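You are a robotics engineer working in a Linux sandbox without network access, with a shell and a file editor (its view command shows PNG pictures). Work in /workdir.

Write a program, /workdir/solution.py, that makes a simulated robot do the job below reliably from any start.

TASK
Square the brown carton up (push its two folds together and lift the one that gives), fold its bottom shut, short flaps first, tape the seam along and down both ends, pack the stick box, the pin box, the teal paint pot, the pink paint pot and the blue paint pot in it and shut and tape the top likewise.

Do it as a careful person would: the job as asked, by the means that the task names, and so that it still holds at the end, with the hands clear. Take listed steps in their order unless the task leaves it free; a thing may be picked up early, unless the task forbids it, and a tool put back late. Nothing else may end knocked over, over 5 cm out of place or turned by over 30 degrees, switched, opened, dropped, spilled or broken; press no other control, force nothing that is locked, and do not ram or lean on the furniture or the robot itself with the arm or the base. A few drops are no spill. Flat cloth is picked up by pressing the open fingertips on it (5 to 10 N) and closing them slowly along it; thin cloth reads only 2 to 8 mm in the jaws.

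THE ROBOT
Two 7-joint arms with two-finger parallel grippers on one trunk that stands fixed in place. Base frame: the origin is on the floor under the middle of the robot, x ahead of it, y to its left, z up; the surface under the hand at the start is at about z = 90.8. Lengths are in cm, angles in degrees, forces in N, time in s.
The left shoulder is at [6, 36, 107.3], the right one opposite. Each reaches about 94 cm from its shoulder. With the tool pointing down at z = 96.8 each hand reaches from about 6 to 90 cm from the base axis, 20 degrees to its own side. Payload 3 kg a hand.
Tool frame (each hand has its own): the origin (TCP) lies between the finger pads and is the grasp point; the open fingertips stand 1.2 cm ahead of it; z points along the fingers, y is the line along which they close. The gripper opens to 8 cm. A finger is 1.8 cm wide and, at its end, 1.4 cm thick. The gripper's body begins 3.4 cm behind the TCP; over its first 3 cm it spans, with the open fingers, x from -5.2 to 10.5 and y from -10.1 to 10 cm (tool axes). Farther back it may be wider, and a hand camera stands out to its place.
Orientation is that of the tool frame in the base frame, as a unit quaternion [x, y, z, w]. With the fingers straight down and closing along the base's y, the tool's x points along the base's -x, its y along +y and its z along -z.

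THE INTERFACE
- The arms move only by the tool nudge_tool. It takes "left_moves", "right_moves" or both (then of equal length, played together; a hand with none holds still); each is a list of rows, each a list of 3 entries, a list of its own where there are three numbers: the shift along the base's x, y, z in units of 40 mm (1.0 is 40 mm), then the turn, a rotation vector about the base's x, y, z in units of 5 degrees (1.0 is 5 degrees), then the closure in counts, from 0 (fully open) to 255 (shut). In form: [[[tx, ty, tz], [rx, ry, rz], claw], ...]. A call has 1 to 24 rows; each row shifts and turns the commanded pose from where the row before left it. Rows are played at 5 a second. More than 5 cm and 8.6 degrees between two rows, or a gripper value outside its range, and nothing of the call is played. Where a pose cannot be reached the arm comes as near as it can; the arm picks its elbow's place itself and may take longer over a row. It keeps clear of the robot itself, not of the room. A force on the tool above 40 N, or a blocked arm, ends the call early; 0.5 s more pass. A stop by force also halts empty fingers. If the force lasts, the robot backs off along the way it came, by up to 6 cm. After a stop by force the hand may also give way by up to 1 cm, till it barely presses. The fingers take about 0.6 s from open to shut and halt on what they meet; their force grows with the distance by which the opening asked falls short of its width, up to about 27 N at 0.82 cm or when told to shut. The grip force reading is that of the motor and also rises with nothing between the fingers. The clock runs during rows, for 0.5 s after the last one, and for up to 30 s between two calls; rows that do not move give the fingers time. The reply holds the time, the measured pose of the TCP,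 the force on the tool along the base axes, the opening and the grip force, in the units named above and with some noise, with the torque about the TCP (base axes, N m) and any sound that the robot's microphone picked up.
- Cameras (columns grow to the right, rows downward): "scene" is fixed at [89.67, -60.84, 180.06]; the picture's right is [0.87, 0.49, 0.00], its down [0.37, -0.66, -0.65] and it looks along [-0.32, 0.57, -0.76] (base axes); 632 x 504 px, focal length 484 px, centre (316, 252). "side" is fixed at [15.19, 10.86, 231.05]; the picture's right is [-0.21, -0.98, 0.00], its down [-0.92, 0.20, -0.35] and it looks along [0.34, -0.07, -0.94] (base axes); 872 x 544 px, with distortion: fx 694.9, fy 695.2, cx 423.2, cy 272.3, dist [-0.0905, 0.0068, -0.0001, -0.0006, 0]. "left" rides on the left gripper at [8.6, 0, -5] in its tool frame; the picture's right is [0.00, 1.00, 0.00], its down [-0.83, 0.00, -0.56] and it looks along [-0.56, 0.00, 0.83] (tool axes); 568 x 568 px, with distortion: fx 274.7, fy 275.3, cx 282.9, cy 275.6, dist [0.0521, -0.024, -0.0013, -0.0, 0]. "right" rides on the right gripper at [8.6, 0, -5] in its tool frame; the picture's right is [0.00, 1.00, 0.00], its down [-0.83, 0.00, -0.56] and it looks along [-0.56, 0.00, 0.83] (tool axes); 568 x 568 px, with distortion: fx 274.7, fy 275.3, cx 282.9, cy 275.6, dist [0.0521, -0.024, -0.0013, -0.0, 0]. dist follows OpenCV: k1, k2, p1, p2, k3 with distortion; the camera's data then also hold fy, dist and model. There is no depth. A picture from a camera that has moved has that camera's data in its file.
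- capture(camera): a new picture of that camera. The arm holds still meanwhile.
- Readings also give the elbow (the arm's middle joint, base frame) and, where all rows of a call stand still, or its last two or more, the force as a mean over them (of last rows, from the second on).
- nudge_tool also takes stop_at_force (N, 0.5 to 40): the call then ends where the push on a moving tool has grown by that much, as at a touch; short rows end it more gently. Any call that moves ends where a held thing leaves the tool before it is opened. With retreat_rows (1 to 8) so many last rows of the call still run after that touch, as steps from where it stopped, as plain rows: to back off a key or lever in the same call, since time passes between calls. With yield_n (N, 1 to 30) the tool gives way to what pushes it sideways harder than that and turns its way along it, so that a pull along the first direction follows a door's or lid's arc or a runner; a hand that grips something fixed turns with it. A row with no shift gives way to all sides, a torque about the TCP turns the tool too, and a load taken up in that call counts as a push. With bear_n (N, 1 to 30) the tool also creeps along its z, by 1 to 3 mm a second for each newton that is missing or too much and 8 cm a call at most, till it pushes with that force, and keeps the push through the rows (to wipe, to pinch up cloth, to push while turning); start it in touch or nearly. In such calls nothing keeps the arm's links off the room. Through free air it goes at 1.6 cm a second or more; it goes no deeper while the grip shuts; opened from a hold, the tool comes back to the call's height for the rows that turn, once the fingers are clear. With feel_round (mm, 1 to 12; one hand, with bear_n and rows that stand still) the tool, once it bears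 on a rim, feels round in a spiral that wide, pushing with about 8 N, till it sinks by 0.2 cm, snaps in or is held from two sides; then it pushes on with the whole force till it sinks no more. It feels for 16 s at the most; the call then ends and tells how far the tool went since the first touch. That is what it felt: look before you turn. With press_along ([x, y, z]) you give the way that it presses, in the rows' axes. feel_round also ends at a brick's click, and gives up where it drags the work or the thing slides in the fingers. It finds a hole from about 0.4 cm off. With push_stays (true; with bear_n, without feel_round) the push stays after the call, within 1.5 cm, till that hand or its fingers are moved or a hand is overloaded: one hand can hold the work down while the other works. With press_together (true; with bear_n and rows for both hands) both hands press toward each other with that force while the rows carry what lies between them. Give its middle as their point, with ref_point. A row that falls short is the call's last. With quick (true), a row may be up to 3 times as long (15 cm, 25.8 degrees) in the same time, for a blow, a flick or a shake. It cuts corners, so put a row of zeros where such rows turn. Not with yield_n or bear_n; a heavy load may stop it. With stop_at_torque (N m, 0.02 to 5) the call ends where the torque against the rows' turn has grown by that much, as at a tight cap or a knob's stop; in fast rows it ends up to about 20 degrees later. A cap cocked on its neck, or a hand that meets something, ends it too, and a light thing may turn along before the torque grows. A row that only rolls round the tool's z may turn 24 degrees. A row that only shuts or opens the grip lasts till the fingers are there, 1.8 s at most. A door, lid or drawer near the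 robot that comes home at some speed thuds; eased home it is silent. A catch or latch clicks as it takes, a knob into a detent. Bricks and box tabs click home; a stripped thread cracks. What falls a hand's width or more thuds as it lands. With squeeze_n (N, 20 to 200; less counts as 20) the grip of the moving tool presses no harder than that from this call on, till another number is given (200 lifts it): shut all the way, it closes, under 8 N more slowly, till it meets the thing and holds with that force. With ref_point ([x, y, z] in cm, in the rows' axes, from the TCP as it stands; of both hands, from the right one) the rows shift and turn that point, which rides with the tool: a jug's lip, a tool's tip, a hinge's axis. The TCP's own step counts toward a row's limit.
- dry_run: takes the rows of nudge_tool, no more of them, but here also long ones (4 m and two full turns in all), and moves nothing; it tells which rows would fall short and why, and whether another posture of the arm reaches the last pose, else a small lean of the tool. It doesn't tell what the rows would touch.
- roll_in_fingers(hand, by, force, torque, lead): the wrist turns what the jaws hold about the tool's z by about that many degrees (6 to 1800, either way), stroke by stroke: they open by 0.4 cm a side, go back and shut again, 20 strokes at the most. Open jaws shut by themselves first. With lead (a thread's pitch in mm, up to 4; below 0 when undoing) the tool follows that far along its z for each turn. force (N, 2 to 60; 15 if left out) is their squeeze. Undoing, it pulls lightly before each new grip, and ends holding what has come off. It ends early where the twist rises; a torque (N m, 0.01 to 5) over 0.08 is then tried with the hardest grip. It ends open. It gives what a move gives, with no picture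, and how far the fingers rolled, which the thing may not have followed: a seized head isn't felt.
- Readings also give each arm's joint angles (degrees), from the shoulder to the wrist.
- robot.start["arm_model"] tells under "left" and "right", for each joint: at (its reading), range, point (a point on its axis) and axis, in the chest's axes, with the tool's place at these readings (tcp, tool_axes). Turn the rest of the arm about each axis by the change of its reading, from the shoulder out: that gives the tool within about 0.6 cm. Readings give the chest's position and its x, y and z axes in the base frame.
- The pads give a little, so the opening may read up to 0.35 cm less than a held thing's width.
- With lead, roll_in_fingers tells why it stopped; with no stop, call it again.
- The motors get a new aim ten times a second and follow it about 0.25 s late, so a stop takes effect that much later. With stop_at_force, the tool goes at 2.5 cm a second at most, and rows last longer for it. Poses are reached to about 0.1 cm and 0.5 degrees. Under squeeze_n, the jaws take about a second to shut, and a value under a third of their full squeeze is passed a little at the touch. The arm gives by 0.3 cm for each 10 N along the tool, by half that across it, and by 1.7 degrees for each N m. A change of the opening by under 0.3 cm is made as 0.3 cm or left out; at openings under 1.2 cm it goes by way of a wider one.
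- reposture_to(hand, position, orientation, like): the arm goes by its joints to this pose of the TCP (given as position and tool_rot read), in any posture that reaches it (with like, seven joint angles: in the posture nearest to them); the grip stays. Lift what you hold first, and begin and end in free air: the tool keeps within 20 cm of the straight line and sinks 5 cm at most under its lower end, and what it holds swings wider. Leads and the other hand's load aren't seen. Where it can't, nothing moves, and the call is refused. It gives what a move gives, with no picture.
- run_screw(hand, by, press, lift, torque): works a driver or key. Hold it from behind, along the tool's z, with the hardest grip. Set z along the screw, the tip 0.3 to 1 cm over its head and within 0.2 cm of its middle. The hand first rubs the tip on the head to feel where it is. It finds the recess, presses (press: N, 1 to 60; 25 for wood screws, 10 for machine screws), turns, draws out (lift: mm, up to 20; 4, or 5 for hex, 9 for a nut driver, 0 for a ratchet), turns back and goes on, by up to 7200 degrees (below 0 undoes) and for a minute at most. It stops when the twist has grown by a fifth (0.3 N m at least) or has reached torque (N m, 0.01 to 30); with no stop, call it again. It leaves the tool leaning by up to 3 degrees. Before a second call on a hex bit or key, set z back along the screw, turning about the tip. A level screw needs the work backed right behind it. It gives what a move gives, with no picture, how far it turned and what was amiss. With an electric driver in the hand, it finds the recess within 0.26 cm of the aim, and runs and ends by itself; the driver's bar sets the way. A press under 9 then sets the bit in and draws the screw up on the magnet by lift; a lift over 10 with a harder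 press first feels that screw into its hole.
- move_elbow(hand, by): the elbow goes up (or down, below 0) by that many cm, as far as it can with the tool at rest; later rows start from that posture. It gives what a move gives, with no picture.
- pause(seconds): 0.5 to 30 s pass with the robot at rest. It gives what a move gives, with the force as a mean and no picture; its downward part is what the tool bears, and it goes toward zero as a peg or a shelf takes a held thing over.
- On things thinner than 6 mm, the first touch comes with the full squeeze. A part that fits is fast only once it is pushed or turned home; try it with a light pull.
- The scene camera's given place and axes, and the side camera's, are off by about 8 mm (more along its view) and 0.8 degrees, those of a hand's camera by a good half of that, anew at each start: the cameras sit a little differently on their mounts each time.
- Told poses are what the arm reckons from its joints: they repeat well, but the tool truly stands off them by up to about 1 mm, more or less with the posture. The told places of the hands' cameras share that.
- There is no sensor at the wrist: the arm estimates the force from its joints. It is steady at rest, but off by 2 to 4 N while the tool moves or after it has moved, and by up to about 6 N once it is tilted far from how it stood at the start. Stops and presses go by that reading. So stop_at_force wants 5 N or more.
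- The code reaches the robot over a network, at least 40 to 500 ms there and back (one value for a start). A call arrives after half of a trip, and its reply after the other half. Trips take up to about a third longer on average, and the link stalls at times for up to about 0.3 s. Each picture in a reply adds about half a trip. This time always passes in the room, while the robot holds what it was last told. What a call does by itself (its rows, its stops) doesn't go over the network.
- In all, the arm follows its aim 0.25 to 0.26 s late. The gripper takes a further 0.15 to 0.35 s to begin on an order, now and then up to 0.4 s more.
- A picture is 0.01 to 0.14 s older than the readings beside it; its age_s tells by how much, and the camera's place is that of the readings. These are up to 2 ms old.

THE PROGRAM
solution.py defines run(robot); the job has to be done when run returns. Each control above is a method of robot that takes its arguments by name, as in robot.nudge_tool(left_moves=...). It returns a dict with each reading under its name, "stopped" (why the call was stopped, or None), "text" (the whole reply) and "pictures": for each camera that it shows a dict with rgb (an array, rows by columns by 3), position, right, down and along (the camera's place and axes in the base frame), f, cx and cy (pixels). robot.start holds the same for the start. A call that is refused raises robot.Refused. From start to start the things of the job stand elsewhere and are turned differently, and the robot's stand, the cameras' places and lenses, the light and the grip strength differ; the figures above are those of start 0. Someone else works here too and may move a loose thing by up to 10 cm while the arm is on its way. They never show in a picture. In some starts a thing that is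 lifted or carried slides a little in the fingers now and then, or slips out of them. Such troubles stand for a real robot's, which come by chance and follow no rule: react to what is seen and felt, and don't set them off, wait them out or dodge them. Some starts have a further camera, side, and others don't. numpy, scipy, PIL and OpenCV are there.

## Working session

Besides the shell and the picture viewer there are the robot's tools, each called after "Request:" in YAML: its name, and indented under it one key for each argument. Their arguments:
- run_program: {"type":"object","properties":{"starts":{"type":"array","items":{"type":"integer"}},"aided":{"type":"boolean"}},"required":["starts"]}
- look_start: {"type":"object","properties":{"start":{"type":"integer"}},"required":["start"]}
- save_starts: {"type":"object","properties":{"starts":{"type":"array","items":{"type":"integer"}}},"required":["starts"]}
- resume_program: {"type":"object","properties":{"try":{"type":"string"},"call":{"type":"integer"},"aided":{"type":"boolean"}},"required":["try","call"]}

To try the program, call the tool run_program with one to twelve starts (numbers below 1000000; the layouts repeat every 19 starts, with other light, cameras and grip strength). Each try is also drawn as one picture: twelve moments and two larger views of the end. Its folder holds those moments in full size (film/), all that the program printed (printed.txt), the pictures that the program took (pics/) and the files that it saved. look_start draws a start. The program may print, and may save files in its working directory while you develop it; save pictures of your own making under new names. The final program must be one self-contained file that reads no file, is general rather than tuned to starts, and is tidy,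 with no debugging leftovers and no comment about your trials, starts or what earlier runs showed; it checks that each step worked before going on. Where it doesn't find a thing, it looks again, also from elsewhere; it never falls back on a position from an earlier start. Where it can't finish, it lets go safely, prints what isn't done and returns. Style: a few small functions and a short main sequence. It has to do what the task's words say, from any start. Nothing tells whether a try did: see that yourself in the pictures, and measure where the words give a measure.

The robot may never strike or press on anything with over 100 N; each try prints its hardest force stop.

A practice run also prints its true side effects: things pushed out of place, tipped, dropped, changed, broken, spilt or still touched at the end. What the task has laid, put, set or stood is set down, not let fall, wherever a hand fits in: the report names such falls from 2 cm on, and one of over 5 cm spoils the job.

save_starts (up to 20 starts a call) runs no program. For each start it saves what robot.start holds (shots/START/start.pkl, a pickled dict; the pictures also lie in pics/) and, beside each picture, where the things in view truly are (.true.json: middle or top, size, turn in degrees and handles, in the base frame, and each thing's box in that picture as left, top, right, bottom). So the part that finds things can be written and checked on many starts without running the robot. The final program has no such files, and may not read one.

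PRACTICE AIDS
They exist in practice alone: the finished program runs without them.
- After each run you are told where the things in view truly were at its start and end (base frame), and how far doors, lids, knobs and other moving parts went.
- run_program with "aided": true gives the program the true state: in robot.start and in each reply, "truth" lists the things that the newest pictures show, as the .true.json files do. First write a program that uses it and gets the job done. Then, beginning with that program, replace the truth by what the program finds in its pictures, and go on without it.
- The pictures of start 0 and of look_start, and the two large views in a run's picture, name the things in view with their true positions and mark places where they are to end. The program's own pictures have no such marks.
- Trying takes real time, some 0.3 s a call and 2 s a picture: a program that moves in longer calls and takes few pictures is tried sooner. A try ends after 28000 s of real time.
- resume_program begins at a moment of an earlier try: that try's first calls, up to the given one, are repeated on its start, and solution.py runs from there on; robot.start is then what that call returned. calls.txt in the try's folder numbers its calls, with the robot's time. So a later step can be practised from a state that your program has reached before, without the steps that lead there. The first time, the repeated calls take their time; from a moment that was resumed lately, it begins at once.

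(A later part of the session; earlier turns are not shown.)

Request:
run_program:
  starts: [97,100,101,102,103,107]
  aided: true

```text
start 97: the program ran to its end; ended at 599 s after 222 calls; force stops 0; side effects: none; picture: runs/067_start97/film.png
truly, at the start (base frame, cm): brown carton middle [66.1, -6.8, 91.2], turned -100.0 degrees; stick box middle [70.0, 14.6, 92.4], turned -17.0 degrees; brown carton inside top [61.7, -6.1, 99.8], turned -100.0 degrees; pin box middle [71.9, 29.9, 92.8], turned 176.0 degrees; teal paint pot middle [86.1, 15.7, 93.0], turned -52.0 degrees; pink paint pot middle [60.6, 25.1, 93.0], turned -104.0 degrees; blue paint pot middle [54.1, -40.3, 93.0], turned 85.0 degrees; brown carton back wall middle [63.3, -23.6, 92.2], turned to 178.0 degrees (shut 90.0, open 0.0); brown carton right wall middle [62.7, -27.1, 91.5], turned to 2.0 degrees (shut 90.0, open 0.0); brown carton back top flap middle [72.5, -25.2, 92.2], turned to 0.0 degrees (shut 90.0, open 0.0); brown carton right top flap middle [71.5, -28.6, 91.5], turned to -0.0 degrees (shut 90.0, open 0.0); brown carton back bottom flap middle [54.0, -22.0, 92.2], turned to 0.0 degrees (shut 90.0, open 0.0); brown carton right bottom flap middle [53.8, -25.5, 91.5], turned to -0.0 degrees (shut 90.0, open 0.0); brown carton front top flap middle [75.4, -8.4, 91.2], turned to 0.0 degrees (shut 90.0, open 0.0); blue tape gun middle [75.0, -47.4, 93.9], turned 8.0 degrees; brown carton left wall middle [66.7, -3.4, 91.9], turned to 2.0 degrees (shut 90.0, open 0.0)
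truly, at the end (base frame, cm): brown carton middle [53.9, -4.0, 96.2], turned 90.0 degrees; stick box middle [80.0, 13.9, 92.4], turned -14.0 degrees; brown carton inside top [62.5, -4.0, 91.8], turned 90.0 degrees; pin box middle [71.9, 29.9, 92.8], turned 176.0 degrees; teal paint pot middle [82.1, 24.0, 93.0], turned -47.0 degrees; pink paint pot middle [60.6, 25.1, 93.0], turned -104.0 degrees; blue paint pot middle [56.1, -60.0, 93.0], turned 64.0 degrees; brown carton front top flap middle [53.4, -4.0, 105.6], turned to -6.8 degrees (shut 90.0, open 0.0); brown carton back top flap middle [71.7, -3.6, 105.6], turned to -6.5 degrees (shut 90.0, open 0.0); brown carton right top flap middle [62.5, 8.4, 105.2], turned to -0.0 degrees (shut 90.0, open 0.0); brown carton left top flap middle [62.6, -16.0, 105.2], turned to -0.0 degrees (shut 90.0, open 0.0); brown carton left wall middle [62.6, -16.0, 96.2], turned to 88.7 degrees (shut 90.0, open 0.0); brown carton front bottom flap middle [58.2, -4.0, 91.2], turned to 90.1 degrees (shut 90.0, open 0.0); brown carton right wall middle [62.5, 8.4, 96.2], turned to 88.7 degrees (shut 90.0, open 0.0); brown carton back wall middle [71.2, -3.6, 96.2], turned to 91.3 degrees (shut 90.0, open 0.0); brown carton left bottom flap middle [62.5, -11.7, 91.6], turned to 89.9 degrees (shut 90.0, open 0.0)
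truly, parts that move: brown carton back wall turns from 90 (shut) to 0 (open) degrees: 178 at the start, 85.8 to 178 on the way, 91.3 at the end; brown carton right wall turns from 90 (shut) to 0 (open) degrees: 2 at the start, 2 to 94.2 on the way, 88.7 at the end; brown carton back top flap turns from 90 (shut) to 0 (open) degrees: 0 at the start, -6.5 to 2.4 on the way, -6.5 at the end; brown carton right top flap turns from 90 (shut) to 0 (open) degrees: -0 at the start, -0 to -0 on the way, -0 at the end; brown carton back bottom flap turns from 90 (shut) to 0 (open) degrees: 0 at the start, -0.1 to 90.3 on the way, 90.2 at the end; brown carton right bottom flap turns from 90 (shut) to 0 (open) degrees: -0 at the start, -0.3 to 127.5 on the way, 89.9 at the end; brown carton front top flap turns from 90 (shut) to 0 (open) degrees: 0 at the start, -6.8 to 2.5 on the way, -6.8 at the end; brown carton left wall turns from 90 (shut) to 0 (open) degrees: 2 at the start, 2 to 94.2 on the way, 88.7 at the end
FAILED 598.0 it found no way there; nothing moved [('turn_upright', 1273), ('turn_carton', 799), ('rest', 563), ('ready', 255), ('call', 68)]

start 100: the program ran to its end; ended at 998 s after 426 calls; force stops 0; side effects: none; picture: runs/067_start100/film.png
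truly, at the start (base frame, cm): stick box middle [93.2, 26.6, 93.1], turned -179.0 degrees; brown carton inside top [70.7, 5.8, 100.6], turned -110.0 degrees; pin box middle [75.6, 29.1, 93.5], turned 116.0 degrees; teal paint pot middle [66.7, 31.6, 93.7], turned 62.0 degrees; pink paint pot middle [71.0, 43.0, 93.7], turned -61.0 degrees; blue paint pot middle [61.6, -40.3, 93.7], turned 170.0 degrees; brown carton back bottom flap middle [60.3, -8.4, 92.9], turned to 0.0 degrees (shut 90.0, open 0.0); brown carton right bottom flap middle [59.4, -11.9, 92.2], turned to -0.0 degrees (shut 90.0, open 0.0); brown carton back wall middle [69.1, -11.7, 92.9], turned to 178.0 degrees (shut 90.0, open 0.0); brown carton right wall middle [67.9, -15.0, 92.2], turned to 2.0 degrees (shut 90.0, open 0.0); brown carton back top flap middle [77.9, -14.9, 92.9], turned to 0.0 degrees (shut 90.0, open 0.0); brown carton right top flap middle [76.3, -18.0, 92.2], turned to -0.0 degrees (shut 90.0, open 0.0); brown carton front bottom flap middle [66.1, 7.5, 91.9], turned to 0.0 degrees (shut 90.0, open 0.0); brown carton left bottom flap middle [67.7, 10.7, 92.6], turned to 0.0 degrees (shut 90.0, open 0.0); brown carton left wall middle [76.1, 7.6, 92.6], turned to 2.0 degrees (shut 90.0, open 0.0); brown carton front top flap middle [83.7, 1.1, 91.9], turned to 0.0 degrees (shut 90.0, open 0.0)
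truly, at the end (base frame, cm): brown carton middle [64.8, -12.3, 96.9], turned 169.0 degrees; stick box middle [66.2, -4.0, 93.4], turned 79.0 degrees; brown carton inside top [66.4, -3.8, 92.5], turned 169.0 degrees; pin box middle [58.0, 1.6, 94.2], turned -103.0 degrees; teal paint pot middle [74.2, -8.5, 94.4], turned 140.0 degrees; pink paint pot middle [57.0, -5.4, 94.4], turned 13.0 degrees; blue paint pot middle [75.6, -2.5, 94.4], turned 71.0 degrees; brown carton back top flap middle [66.8, 0.6, 102.0], turned to 90.3 degrees (shut 90.0, open 0.0); brown carton front top flap middle [65.6, -8.1, 102.0], turned to 90.0 degrees (shut 90.0, open 0.0); brown carton right top flap middle [58.5, -2.2, 101.6], turned to 90.0 degrees (shut 90.0, open 0.0); brown carton back wall middle [67.6, 4.8, 96.9], turned to 91.7 degrees (shut 90.0, open 0.0); brown carton left top flap middle [73.9, -5.3, 101.6], turned to 90.0 degrees (shut 90.0, open 0.0); brown carton right wall middle [54.2, -1.5, 96.9], turned to 88.3 degrees (shut 90.0, open 0.0); brown carton right bottom flap middle [58.5, -2.2, 92.2], turned to 89.7 degrees (shut 90.0, open 0.0); brown carton back bottom flap middle [66.8, 0.6, 91.9], turned to 90.0 degrees (shut 90.0, open 0.0); brown carton front bottom flap middle [65.6, -8.1, 91.9], turned to 90.0 degrees (shut 90.0, open 0.0)
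truly, parts that move: brown carton back bottom flap turns from 90 (shut) to 0 (open) degrees: 0 at the start, -0.2 to 90.3 on the way, 90 at the end; brown carton right bottom flap turns from 90 (shut) to 0 (open) degrees: -0 at the start, -0.4 to 131 on the way, 89.7 at the end; brown carton back wall turns from 90 (shut) to 0 (open) degrees: 178 at the start, 86.1 to 178 on the way, 91.7 at the end; brown carton right wall turns from 90 (shut) to 0 (open) degrees: 2 at the start, 2 to 93.9 on the way, 88.3 at the end; brown carton back top flap turns from 90 (shut) to 0 (open) degrees: 0 at the start, -6.7 to 90.3 on the way, 90.3 at the end; brown carton right top flap turns from 90 (shut) to 0 (open) degrees: -0 at the start, -0.8 to 128.2 on the way, 90 at the end; brown carton front bottom flap turns from 90 (shut) to 0 (open) degrees: 0 at the start, -0.1 to 90.3 on the way, 90 at the end; brown carton left bottom flap turns from 90 (shut) to 0 (open) degrees: 0 at the start, -0.4 to 128.3 on the way, 89.7 at the end
done

start 101: the program ran to its end; ended at 783 s after 333 calls; force stops 0; side effects: kit carton right top is still touched; picture: runs/067_start101/film.png
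truly, at the start (base frame, cm): brown carton middle [71.6, -4.3, 92.0], turned -90.0 degrees; stick box middle [86.7, 21.0, 93.2], turned 1.0 degrees; brown carton inside top [67.1, -4.3, 100.7], turned -90.0 degrees; pin box middle [69.2, 33.3, 93.6], turned -5.0 degrees; teal paint pot middle [91.1, 13.0, 93.8], turned -58.0 degrees; pink paint pot middle [90.3, 0.0, 93.8], turned -87.0 degrees; blue paint pot middle [54.9, -49.4, 93.8], turned 129.0 degrees; brown carton back bottom flap middle [62.2, -21.3, 93.0], turned to 0.0 degrees (shut 90.0, open 0.0); brown carton right bottom flap middle [62.6, -24.8, 92.3], turned to -0.0 degrees (shut 90.0, open 0.0); brown carton back wall middle [71.6, -21.3, 93.0], turned to 178.0 degrees (shut 90.0, open 0.0); brown carton right wall middle [71.6, -24.8, 92.3], turned to 2.0 degrees (shut 90.0, open 0.0); brown carton front bottom flap middle [62.2, -4.3, 92.0], turned to 0.0 degrees (shut 90.0, open 0.0); brown carton left bottom flap middle [62.6, -0.8, 92.7], turned to 0.0 degrees (shut 90.0, open 0.0); brown carton back top flap middle [80.9, -21.3, 93.0], turned to 0.0 degrees (shut 90.0, open 0.0); brown carton right top flap middle [80.5, -24.8, 92.3], turned to -0.0 degrees (shut 90.0, open 0.0); brown carton left wall middle [71.6, -0.8, 92.7], turned to 2.0 degrees (shut 90.0, open 0.0)
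truly, at the end (base frame, cm): brown carton middle [54.4, -4.2, 98.6], turned 90.0 degrees; stick box middle [82.0, 24.0, 93.2], turned 2.0 degrees; brown carton inside top [62.6, -4.2, 93.4], turned 90.0 degrees; pin box middle [66.4, 4.9, 94.8], turned 180.0 degrees; teal paint pot middle [91.1, 13.0, 93.8], turned -58.0 degrees; pink paint pot middle [59.9, -12.8, 95.6], turned -171.0 degrees; blue paint pot middle [65.9, -13.0, 95.0], turned -44.0 degrees; brown carton left top flap middle [63.9, -16.2, 106.8], turned to 0.0 degrees (shut 90.0, open 0.0); brown carton back top flap middle [73.1, -3.8, 106.3], turned to -6.8 degrees (shut 90.0, open 0.0); brown carton back wall middle [71.7, -3.8, 97.0], turned to 91.1 degrees (shut 90.0, open 0.0); brown carton right top flap middle [63.8, 8.0, 106.8], turned to 2.2 degrees (shut 90.0, open 0.0); brown carton front top flap middle [54.8, -4.2, 108.0], turned to -6.8 degrees (shut 90.0, open 0.0); brown carton right wall middle [63.0, 8.2, 97.8], turned to 88.9 degrees (shut 90.0, open 0.0); brown carton back bottom flap middle [66.9, -3.8, 92.4], turned to 90.1 degrees (shut 90.0, open 0.0); brown carton right bottom flap middle [62.7, 3.9, 93.2], turned to 89.8 degrees (shut 90.0, open 0.0); carton leaflet middle [105.1, -16.2, 105.1], turned -94.0 degrees
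truly, parts that move: brown carton back bottom flap turns from 90 (shut) to 0 (open) degrees: 0 at the start, 0 to 90.3 on the way, 90.1 at the end; brown carton right bottom flap turns from 90 (shut) to 0 (open) degrees: -0 at the start, -0.3 to 128.7 on the way, 89.8 at the end; brown carton back wall turns from 90 (shut) to 0 (open) degrees: 178 at the start, 85.7 to 178 on the way, 91.1 at the end; brown carton right wall turns from 90 (shut) to 0 (open) degrees: 2 at the start, 2 to 94.3 on the way, 88.9 at the end; brown carton front bottom flap turns from 90 (shut) to 0 (open) degrees: 0 at the start, -0.3 to 90.3 on the way, 90.1 at the end; brown carton left bottom flap turns from 90 (shut) to 0 (open) degrees: 0 at the start, -0.3 to 129.1 on the way, 89.8 at the end; brown carton back top flap turns from 90 (shut) to 0 (open) degrees: 0 at the start, -6.8 to 1.6 on the way, -6.8 at the end; brown carton right top flap turns from 90 (shut) to 0 (open) degrees: -0 at the start, -0 to 2.2 on the way, 2.2 at the end
Looking again: stopped in row 9 (left hand): the held thing left the tool; the commanded pose is now the measured one.
FAILED 782.1 the arm was stopped: stopped in row 13 (left hand): the arm was blocked (forearm on something outside); the commanded pose is now the measured one [('pack', 1277), ('keep_at', 602), ('pack_one', 1252), ('park_one', 1192), ('park', 1127)]

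start 102: the program ran to its end; ended at 1083 s after 443 calls; force stops 0; side effects: kit carton back top is still touched; picture: runs/067_start102/film.png
truly, at the start (base frame, cm): brown carton middle [68.6, 9.0, 90.3], turned -87.0 degrees; stick box middle [93.0, 38.4, 91.5], turned -19.0 degrees; brown carton inside top [64.2, 8.8, 99.0], turned -87.0 degrees; pin box middle [69.4, 39.2, 91.9], turned -92.0 degrees; teal paint pot middle [71.1, 25.9, 92.1], turned -82.0 degrees; pink paint pot middle [63.4, 24.7, 92.1], turned 90.0 degrees; blue paint pot middle [55.9, -31.0, 92.1], turned -29.0 degrees; brown carton back bottom flap middle [60.0, -8.4, 91.3], turned to 0.0 degrees (shut 90.0, open 0.0); brown carton right bottom flap middle [60.6, -11.9, 90.6], turned to -0.0 degrees (shut 90.0, open 0.0); brown carton back wall middle [69.4, -8.0, 91.3], turned to 178.0 degrees (shut 90.0, open 0.0); brown carton right wall middle [69.6, -11.5, 90.6], turned to 2.0 degrees (shut 90.0, open 0.0); brown carton left bottom flap middle [59.5, 12.1, 91.0], turned to 0.0 degrees (shut 90.0, open 0.0); brown carton front bottom flap middle [59.3, 8.5, 90.3], turned to 0.0 degrees (shut 90.0, open 0.0); brown carton left wall middle [68.5, 12.5, 91.0], turned to 2.0 degrees (shut 90.0, open 0.0); brown carton back top flap middle [78.8, -7.6, 91.3], turned to 0.0 degrees (shut 90.0, open 0.0); brown carton right top flap middle [78.5, -11.1, 90.6], turned to -0.0 degrees (shut 90.0, open 0.0)
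truly, at the end (base frame, cm): brown carton middle [64.8, -10.9, 95.4], turned 169.0 degrees; stick box middle [66.1, -2.2, 91.9], turned -101.0 degrees; brown carton inside top [66.4, -2.4, 90.9], turned 169.0 degrees; pin box middle [56.5, -4.1, 92.7], turned -100.0 degrees; teal paint pot middle [74.2, -7.2, 92.9], turned 1.0 degrees; pink paint pot middle [58.0, 2.5, 92.9], turned -5.0 degrees; blue paint pot middle [75.3, -0.5, 92.9], turned -128.0 degrees; brown carton back top flap middle [66.7, 2.0, 100.4], turned to 90.2 degrees (shut 90.0, open 0.0); brown carton back wall middle [67.5, 6.2, 95.4], turned to 91.8 degrees (shut 90.0, open 0.0); brown carton right top flap middle [58.4, -0.8, 100.1], turned to 89.9 degrees (shut 90.0, open 0.0); brown carton left top flap middle [73.9, -3.9, 100.1], turned to 89.9 degrees (shut 90.0, open 0.0); brown carton front top flap middle [65.6, -6.7, 100.4], turned to 90.1 degrees (shut 90.0, open 0.0); brown carton back bottom flap middle [66.7, 2.0, 90.3], turned to 90.0 degrees (shut 90.0, open 0.0); brown carton right wall middle [54.2, -0.1, 95.4], turned to 88.2 degrees (shut 90.0, open 0.0); brown carton left bottom flap middle [73.9, -3.9, 90.7], turned to 89.7 degrees (shut 90.0, open 0.0); brown carton left wall middle [78.1, -4.6, 95.4], turned to 88.2 degrees (shut 90.0, open 0.0)
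truly, parts that move: brown carton back bottom flap turns from 90 (shut) to 0 (open) degrees: 0 at the start, -0.6 to 90.3 on the way, 90 at the end; brown carton right bottom flap turns from 90 (shut) to 0 (open) degrees: -0 at the start, -0.2 to 129.9 on the way, 89.7 at the end; brown carton back wall turns from 90 (shut) to 0 (open) degrees: 178 at the start, 86.2 to 178 on the way, 91.8 at the end; brown carton right wall turns from 90 (shut) to 0 (open) degrees: 2 at the start, 2 to 93.8 on the way, 88.2 at the end; brown carton left bottom flap turns from 90 (shut) to 0 (open) degrees: 0 at the start, -0.4 to 128 on the way, 89.7 at the end; brown carton front bottom flap turns from 90 (shut) to 0 (open) degrees: 0 at the start, -0.1 to 90.3 on the way, 90 at the end; brown carton left wall turns from 90 (shut) to 0 (open) degrees: 2 at the start, 2 to 93.8 on the way, 88.2 at the end; brown carton back top flap turns from 90 (shut) to 0 (open) degrees: 0 at the start, -6.9 to 90.3 on the way, 90.2 at the end
Looking again: stopped in row 4 (right hand): the held thing left the tool; the commanded pose is now the measured one.
FAILED 1081.0 the right hand can't reach [ 39.   3. 105.] [('tape_seam', 976), ('use_gun', 956), ('keep_at', 602), ('attempt', 943), ('take_gun', 884)]

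start 103: the program ran to its end; ended at 1119 s after 454 calls; force stops 0; side effects: none; picture: runs/067_start103/film.png
truly, at the start (base frame, cm): brown carton middle [72.9, 10.3, 91.3], turned -86.0 degrees; stick box middle [89.0, 42.0, 92.5], turned -53.0 degrees; brown carton inside top [68.4, 10.0, 100.0], turned -86.0 degrees; pin box middle [75.1, 32.2, 92.9], turned 18.0 degrees; teal paint pot middle [59.5, 30.6, 93.1], turned -162.0 degrees; pink paint pot middle [65.7, 46.1, 93.1], turned 108.0 degrees; blue paint pot middle [60.5, -31.4, 93.1], turned -124.0 degrees; brown carton back bottom flap middle [64.6, -7.3, 92.3], turned to 0.0 degrees (shut 90.0, open 0.0); brown carton right bottom flap middle [65.3, -10.8, 91.6], turned to -0.0 degrees (shut 90.0, open 0.0); brown carton back wall middle [74.0, -6.7, 92.3], turned to 178.0 degrees (shut 90.0, open 0.0); brown carton right wall middle [74.2, -10.2, 91.6], turned to 2.0 degrees (shut 90.0, open 0.0); brown carton left bottom flap middle [63.7, 13.2, 92.0], turned to 0.0 degrees (shut 90.0, open 0.0); brown carton front bottom flap middle [63.5, 9.6, 91.3], turned to 0.0 degrees (shut 90.0, open 0.0)
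truly, at the end (base frame, cm): brown carton middle [64.7, -9.8, 96.4], turned 169.0 degrees; stick box middle [66.2, -1.3, 92.9], turned 79.0 degrees; brown carton inside top [66.3, -1.3, 91.9], turned 169.0 degrees; pin box middle [56.6, -3.0, 93.7], turned 79.0 degrees; teal paint pot middle [74.4, -6.0, 93.9], turned -83.0 degrees; pink paint pot middle [58.1, 3.6, 93.9], turned -40.0 degrees; blue paint pot middle [75.6, 0.1, 93.9], turned 142.0 degrees; brown carton front top flap middle [65.5, -5.6, 101.4], turned to 90.1 degrees (shut 90.0, open 0.0); brown carton back top flap middle [66.8, 3.0, 101.4], turned to 90.3 degrees (shut 90.0, open 0.0); brown carton right top flap middle [58.5, 0.3, 101.0], turned to 90.0 degrees (shut 90.0, open 0.0); brown carton back wall middle [67.7, 7.3, 96.4], turned to 91.3 degrees (shut 90.0, open 0.0); brown carton left top flap middle [73.9, -2.9, 101.0], turned to 90.0 degrees (shut 90.0, open 0.0); brown carton right wall middle [54.2, 1.1, 96.4], turned to 88.7 degrees (shut 90.0, open 0.0); brown carton front bottom flap middle [65.5, -5.6, 91.3], turned to 90.0 degrees (shut 90.0, open 0.0); brown carton back bottom flap middle [66.8, 3.0, 91.3], turned to 90.0 degrees (shut 90.0, open 0.0); brown carton left wall middle [78.1, -3.6, 96.4], turned to 88.7 degrees (shut 90.0, open 0.0)
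truly, parts that move: brown carton back bottom flap turns from 90 (shut) to 0 (open) degrees: 0 at the start, -0.3 to 90.3 on the way, 90 at the end; brown carton right bottom flap turns from 90 (shut) to 0 (open) degrees: -0 at the start, -0.5 to 128.7 on the way, 89.7 at the end; brown carton back wall turns from 90 (shut) to 0 (open) degrees: 178 at the start, 86 to 178 on the way, 91.3 at the end; brown carton right wall turns from 90 (shut) to 0 (open) degrees: 2 at the start, 2 to 94 on the way, 88.7 at the end; brown carton left bottom flap turns from 90 (shut) to 0 (open) degrees: 0 at the start, -0.8 to 130 on the way, 89.7 at the end; brown carton front bottom flap turns from 90 (shut) to 0 (open) degrees: 0 at the start, 0 to 90.3 on the way, 90 at the end; brown carton left wall turns from 90 (shut) to 0 (open) degrees: 2 at the start, 2 to 94 on the way, 88.7 at the end; brown carton left top flap turns from 90 (shut) to 0 (open) degrees: 0 at the start, 0 to 128.9 on the way, 90 at the end
Looking again: stopped in row 12 (left hand): the held thing left the tool; the commanded pose is now the measured one.
done

start 107: the program ran to its end; ended at 100 s after 49 calls; force stops 0; side effects: none; picture: runs/067_start107/film.png
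truly, at the start (base frame, cm): brown carton middle [73.4, 5.6, 90.5], turned -92.0 degrees; stick box middle [76.5, 46.0, 91.7], turned -47.0 degrees; brown carton inside top [68.9, 5.7, 99.1], turned -92.0 degrees; pin box middle [58.1, 50.3, 92.1], turned -114.0 degrees; teal paint pot middle [56.6, -2.6, 92.3], turned -56.0 degrees; pink paint pot middle [84.2, 23.8, 92.3], turned -4.0 degrees; blue paint pot middle [53.0, -28.2, 92.3], turned 51.0 degrees; brown carton back bottom flap middle [63.5, -11.1, 91.4], turned to 0.0 degrees (shut 90.0, open 0.0); brown carton front bottom flap middle [64.0, 5.9, 90.5], turned to 0.0 degrees (shut 90.0, open 0.0); brown carton back wall middle [72.9, -11.4, 91.4], turned to 178.0 degrees (shut 90.0, open 0.0); brown carton left bottom flap middle [64.5, 9.4, 91.1], turned to 0.0 degrees (shut 90.0, open 0.0); brown carton left wall middle [73.5, 9.1, 91.1], turned to 2.0 degrees (shut 90.0, open 0.0); brown carton back top flap middle [82.2, -11.7, 91.4], turned to 0.0 degrees (shut 90.0, open 0.0); blue tape gun middle [74.6, -32.6, 93.2], turned 9.0 degrees; brown carton front top flap middle [82.7, 5.3, 90.5], turned to 0.0 degrees (shut 90.0, open 0.0); brown carton left top flap middle [82.5, 8.8, 91.1], turned to 0.0 degrees (shut 90.0, open 0.0)
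truly, at the end (base frame, cm): brown carton middle [73.4, 5.6, 90.5], turned -92.0 degrees; stick box middle [76.5, 46.0, 91.7], turned -47.0 degrees; brown carton inside top [68.9, 5.7, 99.1], turned -92.0 degrees; pin box middle [58.1, 50.3, 92.1], turned -114.0 degrees; teal paint pot middle [55.4, -9.9, 92.3], turned -54.0 degrees; pink paint pot middle [84.2, 23.8, 92.3], turned -4.0 degrees; blue paint pot middle [53.0, -28.2, 92.3], turned 51.0 degrees; brown carton back bottom flap middle [63.5, -11.1, 91.4], turned to 0.0 degrees (shut 90.0, open 0.0); brown carton right bottom flap middle [63.8, -14.6, 90.8], turned to -0.0 degrees (shut 90.0, open 0.0); brown carton back wall middle [72.9, -11.4, 91.4], turned to 178.0 degrees (shut 90.0, open 0.0); brown carton front bottom flap middle [64.0, 5.9, 90.5], turned to 0.0 degrees (shut 90.0, open 0.0); brown carton left bottom flap middle [64.5, 9.4, 91.1], turned to 0.0 degrees (shut 90.0, open 0.0); brown carton left wall middle [73.5, 9.1, 91.1], turned to 2.0 degrees (shut 90.0, open 0.0); brown carton back top flap middle [82.2, -11.7, 91.4], turned to 0.0 degrees (shut 90.0, open 0.0); blue tape gun middle [74.6, -32.6, 93.2], turned 9.0 degrees; brown carton front top flap middle [82.7, 5.3, 90.5], turned to 0.0 degrees (shut 90.0, open 0.0)
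truly, parts that move: brown carton back bottom flap turns from 90 (shut) to 0 (open) degrees: 0 at the start, 0 to 0 on the way, 0 at the end; brown carton front bottom flap turns from 90 (shut) to 0 (open) degrees: 0 at the start, 0 to 0 on the way, 0 at the end; brown carton back wall turns from 90 (shut) to 0 (open) degrees: 178 at the start, 178 to 178 on the way, 178 at the end; brown carton left bottom flap turns from 90 (shut) to 0 (open) degrees: 0 at the start, 0 to 0 on the way, 0 at the end; brown carton left wall turns from 90 (shut) to 0 (open) degrees: 2 at the start, 2 to 2 on the way, 2 at the end; brown carton back top flap turns from 90 (shut) to 0 (open) degrees: 0 at the start, 0 to 0 on the way, 0 at the end; brown carton front top flap turns from 90 (shut) to 0 (open) degrees: 0 at the start, 0 to 0 on the way, 0 at the end; brown carton left top flap turns from 90 (shut) to 0 (open) degrees: 0 at the start, 0 to 0 on the way, 0 at the end
Looking again: the teal paint pot has been moved.
FAILED 99.6 the arm was stopped: row 11 (row 11: the arm would meet the other arm; short by 1.2 cm and 0.0 degrees) [('erect', 1261), ('keep_at', 602), ('<lambda>', 1261), ('make_room', 1226), ('park_one', 1192)]
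```

```bash
cd /workdir; python3 dev/sum.py 067
```

```text
       park pink paint pot left [71. 43.] grip [135.  30.   7.] ('->', 72.0, 36.0)
       park stick box left [93. 27.] grip [ 0 30  0] ('->', 82.0, 26.0)
067_start100 ['tape_seam1'] rips 0302903003038040 grip 35.9 err {'cart': 0, 'tape': 0.3, 'blue': 0.1, 'teal': 0.1, 'pin ': 0.1, 'pink': 0.1, 'stic': 0.2} carton 0.5 share 0.67 corner 88.2 89.4 ['[0.48 0.54 0.68]', '[0.64 0.66 0.73]']
       park pink paint pot left [90. -0.] grip [ 0. 46.  7.] ('->', 64.0, 16.0)
       park pin box left [69. 33.] grip [225   0   0] ('->', 68.0, 26.0)
     Looking again: stopped in row 9 (left hand): the held thing left the tool; the commanded pose is now the measured one.
       park stick box left [87. 21.] grip [ 1. 15.  7.] ('->', 82.0, 24.0)
       park teal paint pot left [91. 13.] grip [ 0. 30.  7.] ('->', 66.0, 26.0)
     FAILED 782.1 the arm was stopped: stopped in row 13 (left hand): the arm was blocked (forearm on something outside); the commanded pose is now the measured one [('pack', 
067_start101 ['turn_upright1'] rips 03029020 grip 30.7 err {'pink': 0.1, 'cart': 0.1, 'tape': 0.3, 'blue': 0.1, 'pin ': 0.1, 'teal': 0.1, 'stic': 0.1} carton 0.3 share 0.78 corner 88.7 89.6 ['[0.53 0.55 0.59]']
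       park teal paint pot left [71. 26.] grip [0. 0. 7.] ('->', 80.0, 30.0)
       park pink paint pot left [63. 25.] grip [90.  0.  7.] ('->', 60.0, 30.0)
       park stick box left [93. 38.] grip [ 0 30  0] ('->', 82.0, 38.0)
     Looking again: stopped in row 4 (right hand): the held thing left the tool; the commanded pose is now the measured one.
     FAILED 1081.0 the right hand can't reach [ 39.   3. 105.] [('tape_seam', 976), ('use_gun', 956), ('keep_at', 602), ('attempt', 943), ('take_gun', 884)]
067_start102 ['fold_shut1'] rips 0212903003128030 grip 34.8 err {'teal': 0.1, 'pink': 0.1, 'cart': 0, 'tape': 40.1, 'blue': 0.1, 'pin ': 0.1, 'stic': 0.1} carton 0.5 share 0.68 corner 87.7 89.0 ['[0.53 0.56 0.61]']
       park pin box left [75. 32.] grip [18.  0.  7.] ('->', 78.0, 32.0)
     Looking again: stopped in row 12 (left hand): the held thing left the tool; the commanded pose is now the measured one.
       park stick box left [89. 42.] grip [ 0 15  0] ('->', 82.0, 42.0)
067_start103 ['tape_seam1'] rips 0302902003028030 grip 30.4 err {'pin ': 0.5, 'cart': 0.1, 'tape': 0.2, 'blue': 0.1, 'teal': 0.1, 'pink': 0, 'stic': 0.3} carton 0.4 share 0.71 corner 88.5 89.4 ['[0.48 0.54 0.65]', '[0.62 0.64 0.67]']
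       park teal paint pot left [57. -3.] grip [180.   0.   7.] ('->', 58.0, 28.0)
     Looking again: the teal paint pot has been moved.
       park teal paint pot left [ 55. -10.] grip [0. 0. 7.] ('->', 58.0, 28.0)
     FAILED 99.6 the arm was stopped: row 11 (row 11: the arm would meet the other arm; short by 1.2 cm and 0.0 degrees) [('erect', 1261), ('keep_at', 602), ('<lambda>', 1261)
067_start107 ['survey0'] rips  grip 0 err {'teal': 0.2, 'cart': 0.1, 'blue': 0.1, 'pink': 0.2, 'pin ': 0.2, 'stic': 0.2, 'tape': 0.1} carton 0.0 share 0.00 corner 0 0 []
       park blue paint pot right [ 54. -40.] grip [-135.    0.    7.] ('->', 56.0, -60.0)
       park teal paint pot left [86. 16.] grip [ 0. 15.  7.] ('->', 82.0, 24.0)
       park stick box left [70. 15.] grip [-17.   0.   7.] ('->', 80.0, 14.0)
     FAILED 598.0 it found no way there; nothing moved [('turn_upright', 1273), ('turn_carton', 799), ('rest', 563), ('ready', 255), ('call', 68)]
067_start97 ['over1'] rips 02029030 grip 38.8 err {'blue': 0.1, 'teal': 0.2, 'stic': 0.1, 'cart': 0.1, 'tape': 0.2} carton 0.3 share 0.74 corner 88.6 89.3 ['[0.5  0.51 0.58]']
```

```bash
cd /workdir; ls dev; wc -l dev/*.py
```

```text
cam.py
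core.py
crop.py
db.pkl
dbg.py
erect.py
fake.py
grid.py
kin.py
last.sh
lastc.py
lay.py
lib0.py
main.py
mk.sh
mkdb.py
mont.py
off.py
pack.py
plan.py
plot.py
py.sh
reg.py
see.py
sim.py
stands.py
steps.py
sum.py
t.py
t_all.py
t_chain.py
t_flip.py
t_long1.py
t_long2.py
t_pack.py
t_pinch.py
t_short.py
t_square.py
t_stand.py
vis.py
walls.py
    33 dev/cam.py
   261 dev/core.py
    15 dev/crop.py
    48 dev/dbg.py
   121 dev/erect.py
    42 dev/fake.py
    13 dev/grid.py
    18 dev/kin.py
     8 dev/lastc.py
    15 dev/lay.py
   151 dev/lib0.py
    44 dev/main.py
    21 dev/mkdb.py
    18 dev/mont.py
     3 dev/off.py
   249 dev/pack.py
    28 dev/plan.py
    20 dev/plot.py
    16 dev/reg.py
   398 dev/see.py
    15 dev/sim.py
    13 dev/stands.py
   224 dev/steps.py
    20 dev/sum.py
     4 dev/t.py
     4 dev/t_all.py
    11 dev/t_chain.py
    11 dev/t_flip.py
    19 dev/t_long1.py
    28 dev/t_long2.py
    10 dev/t_pack.py
    13 dev/t_pinch.py
    28 dev/t_short.py
    26 dev/t_square.py
    25 dev/t_stand.py
    13 dev/vis.py
    12 dev/walls.py
  1998 total
```

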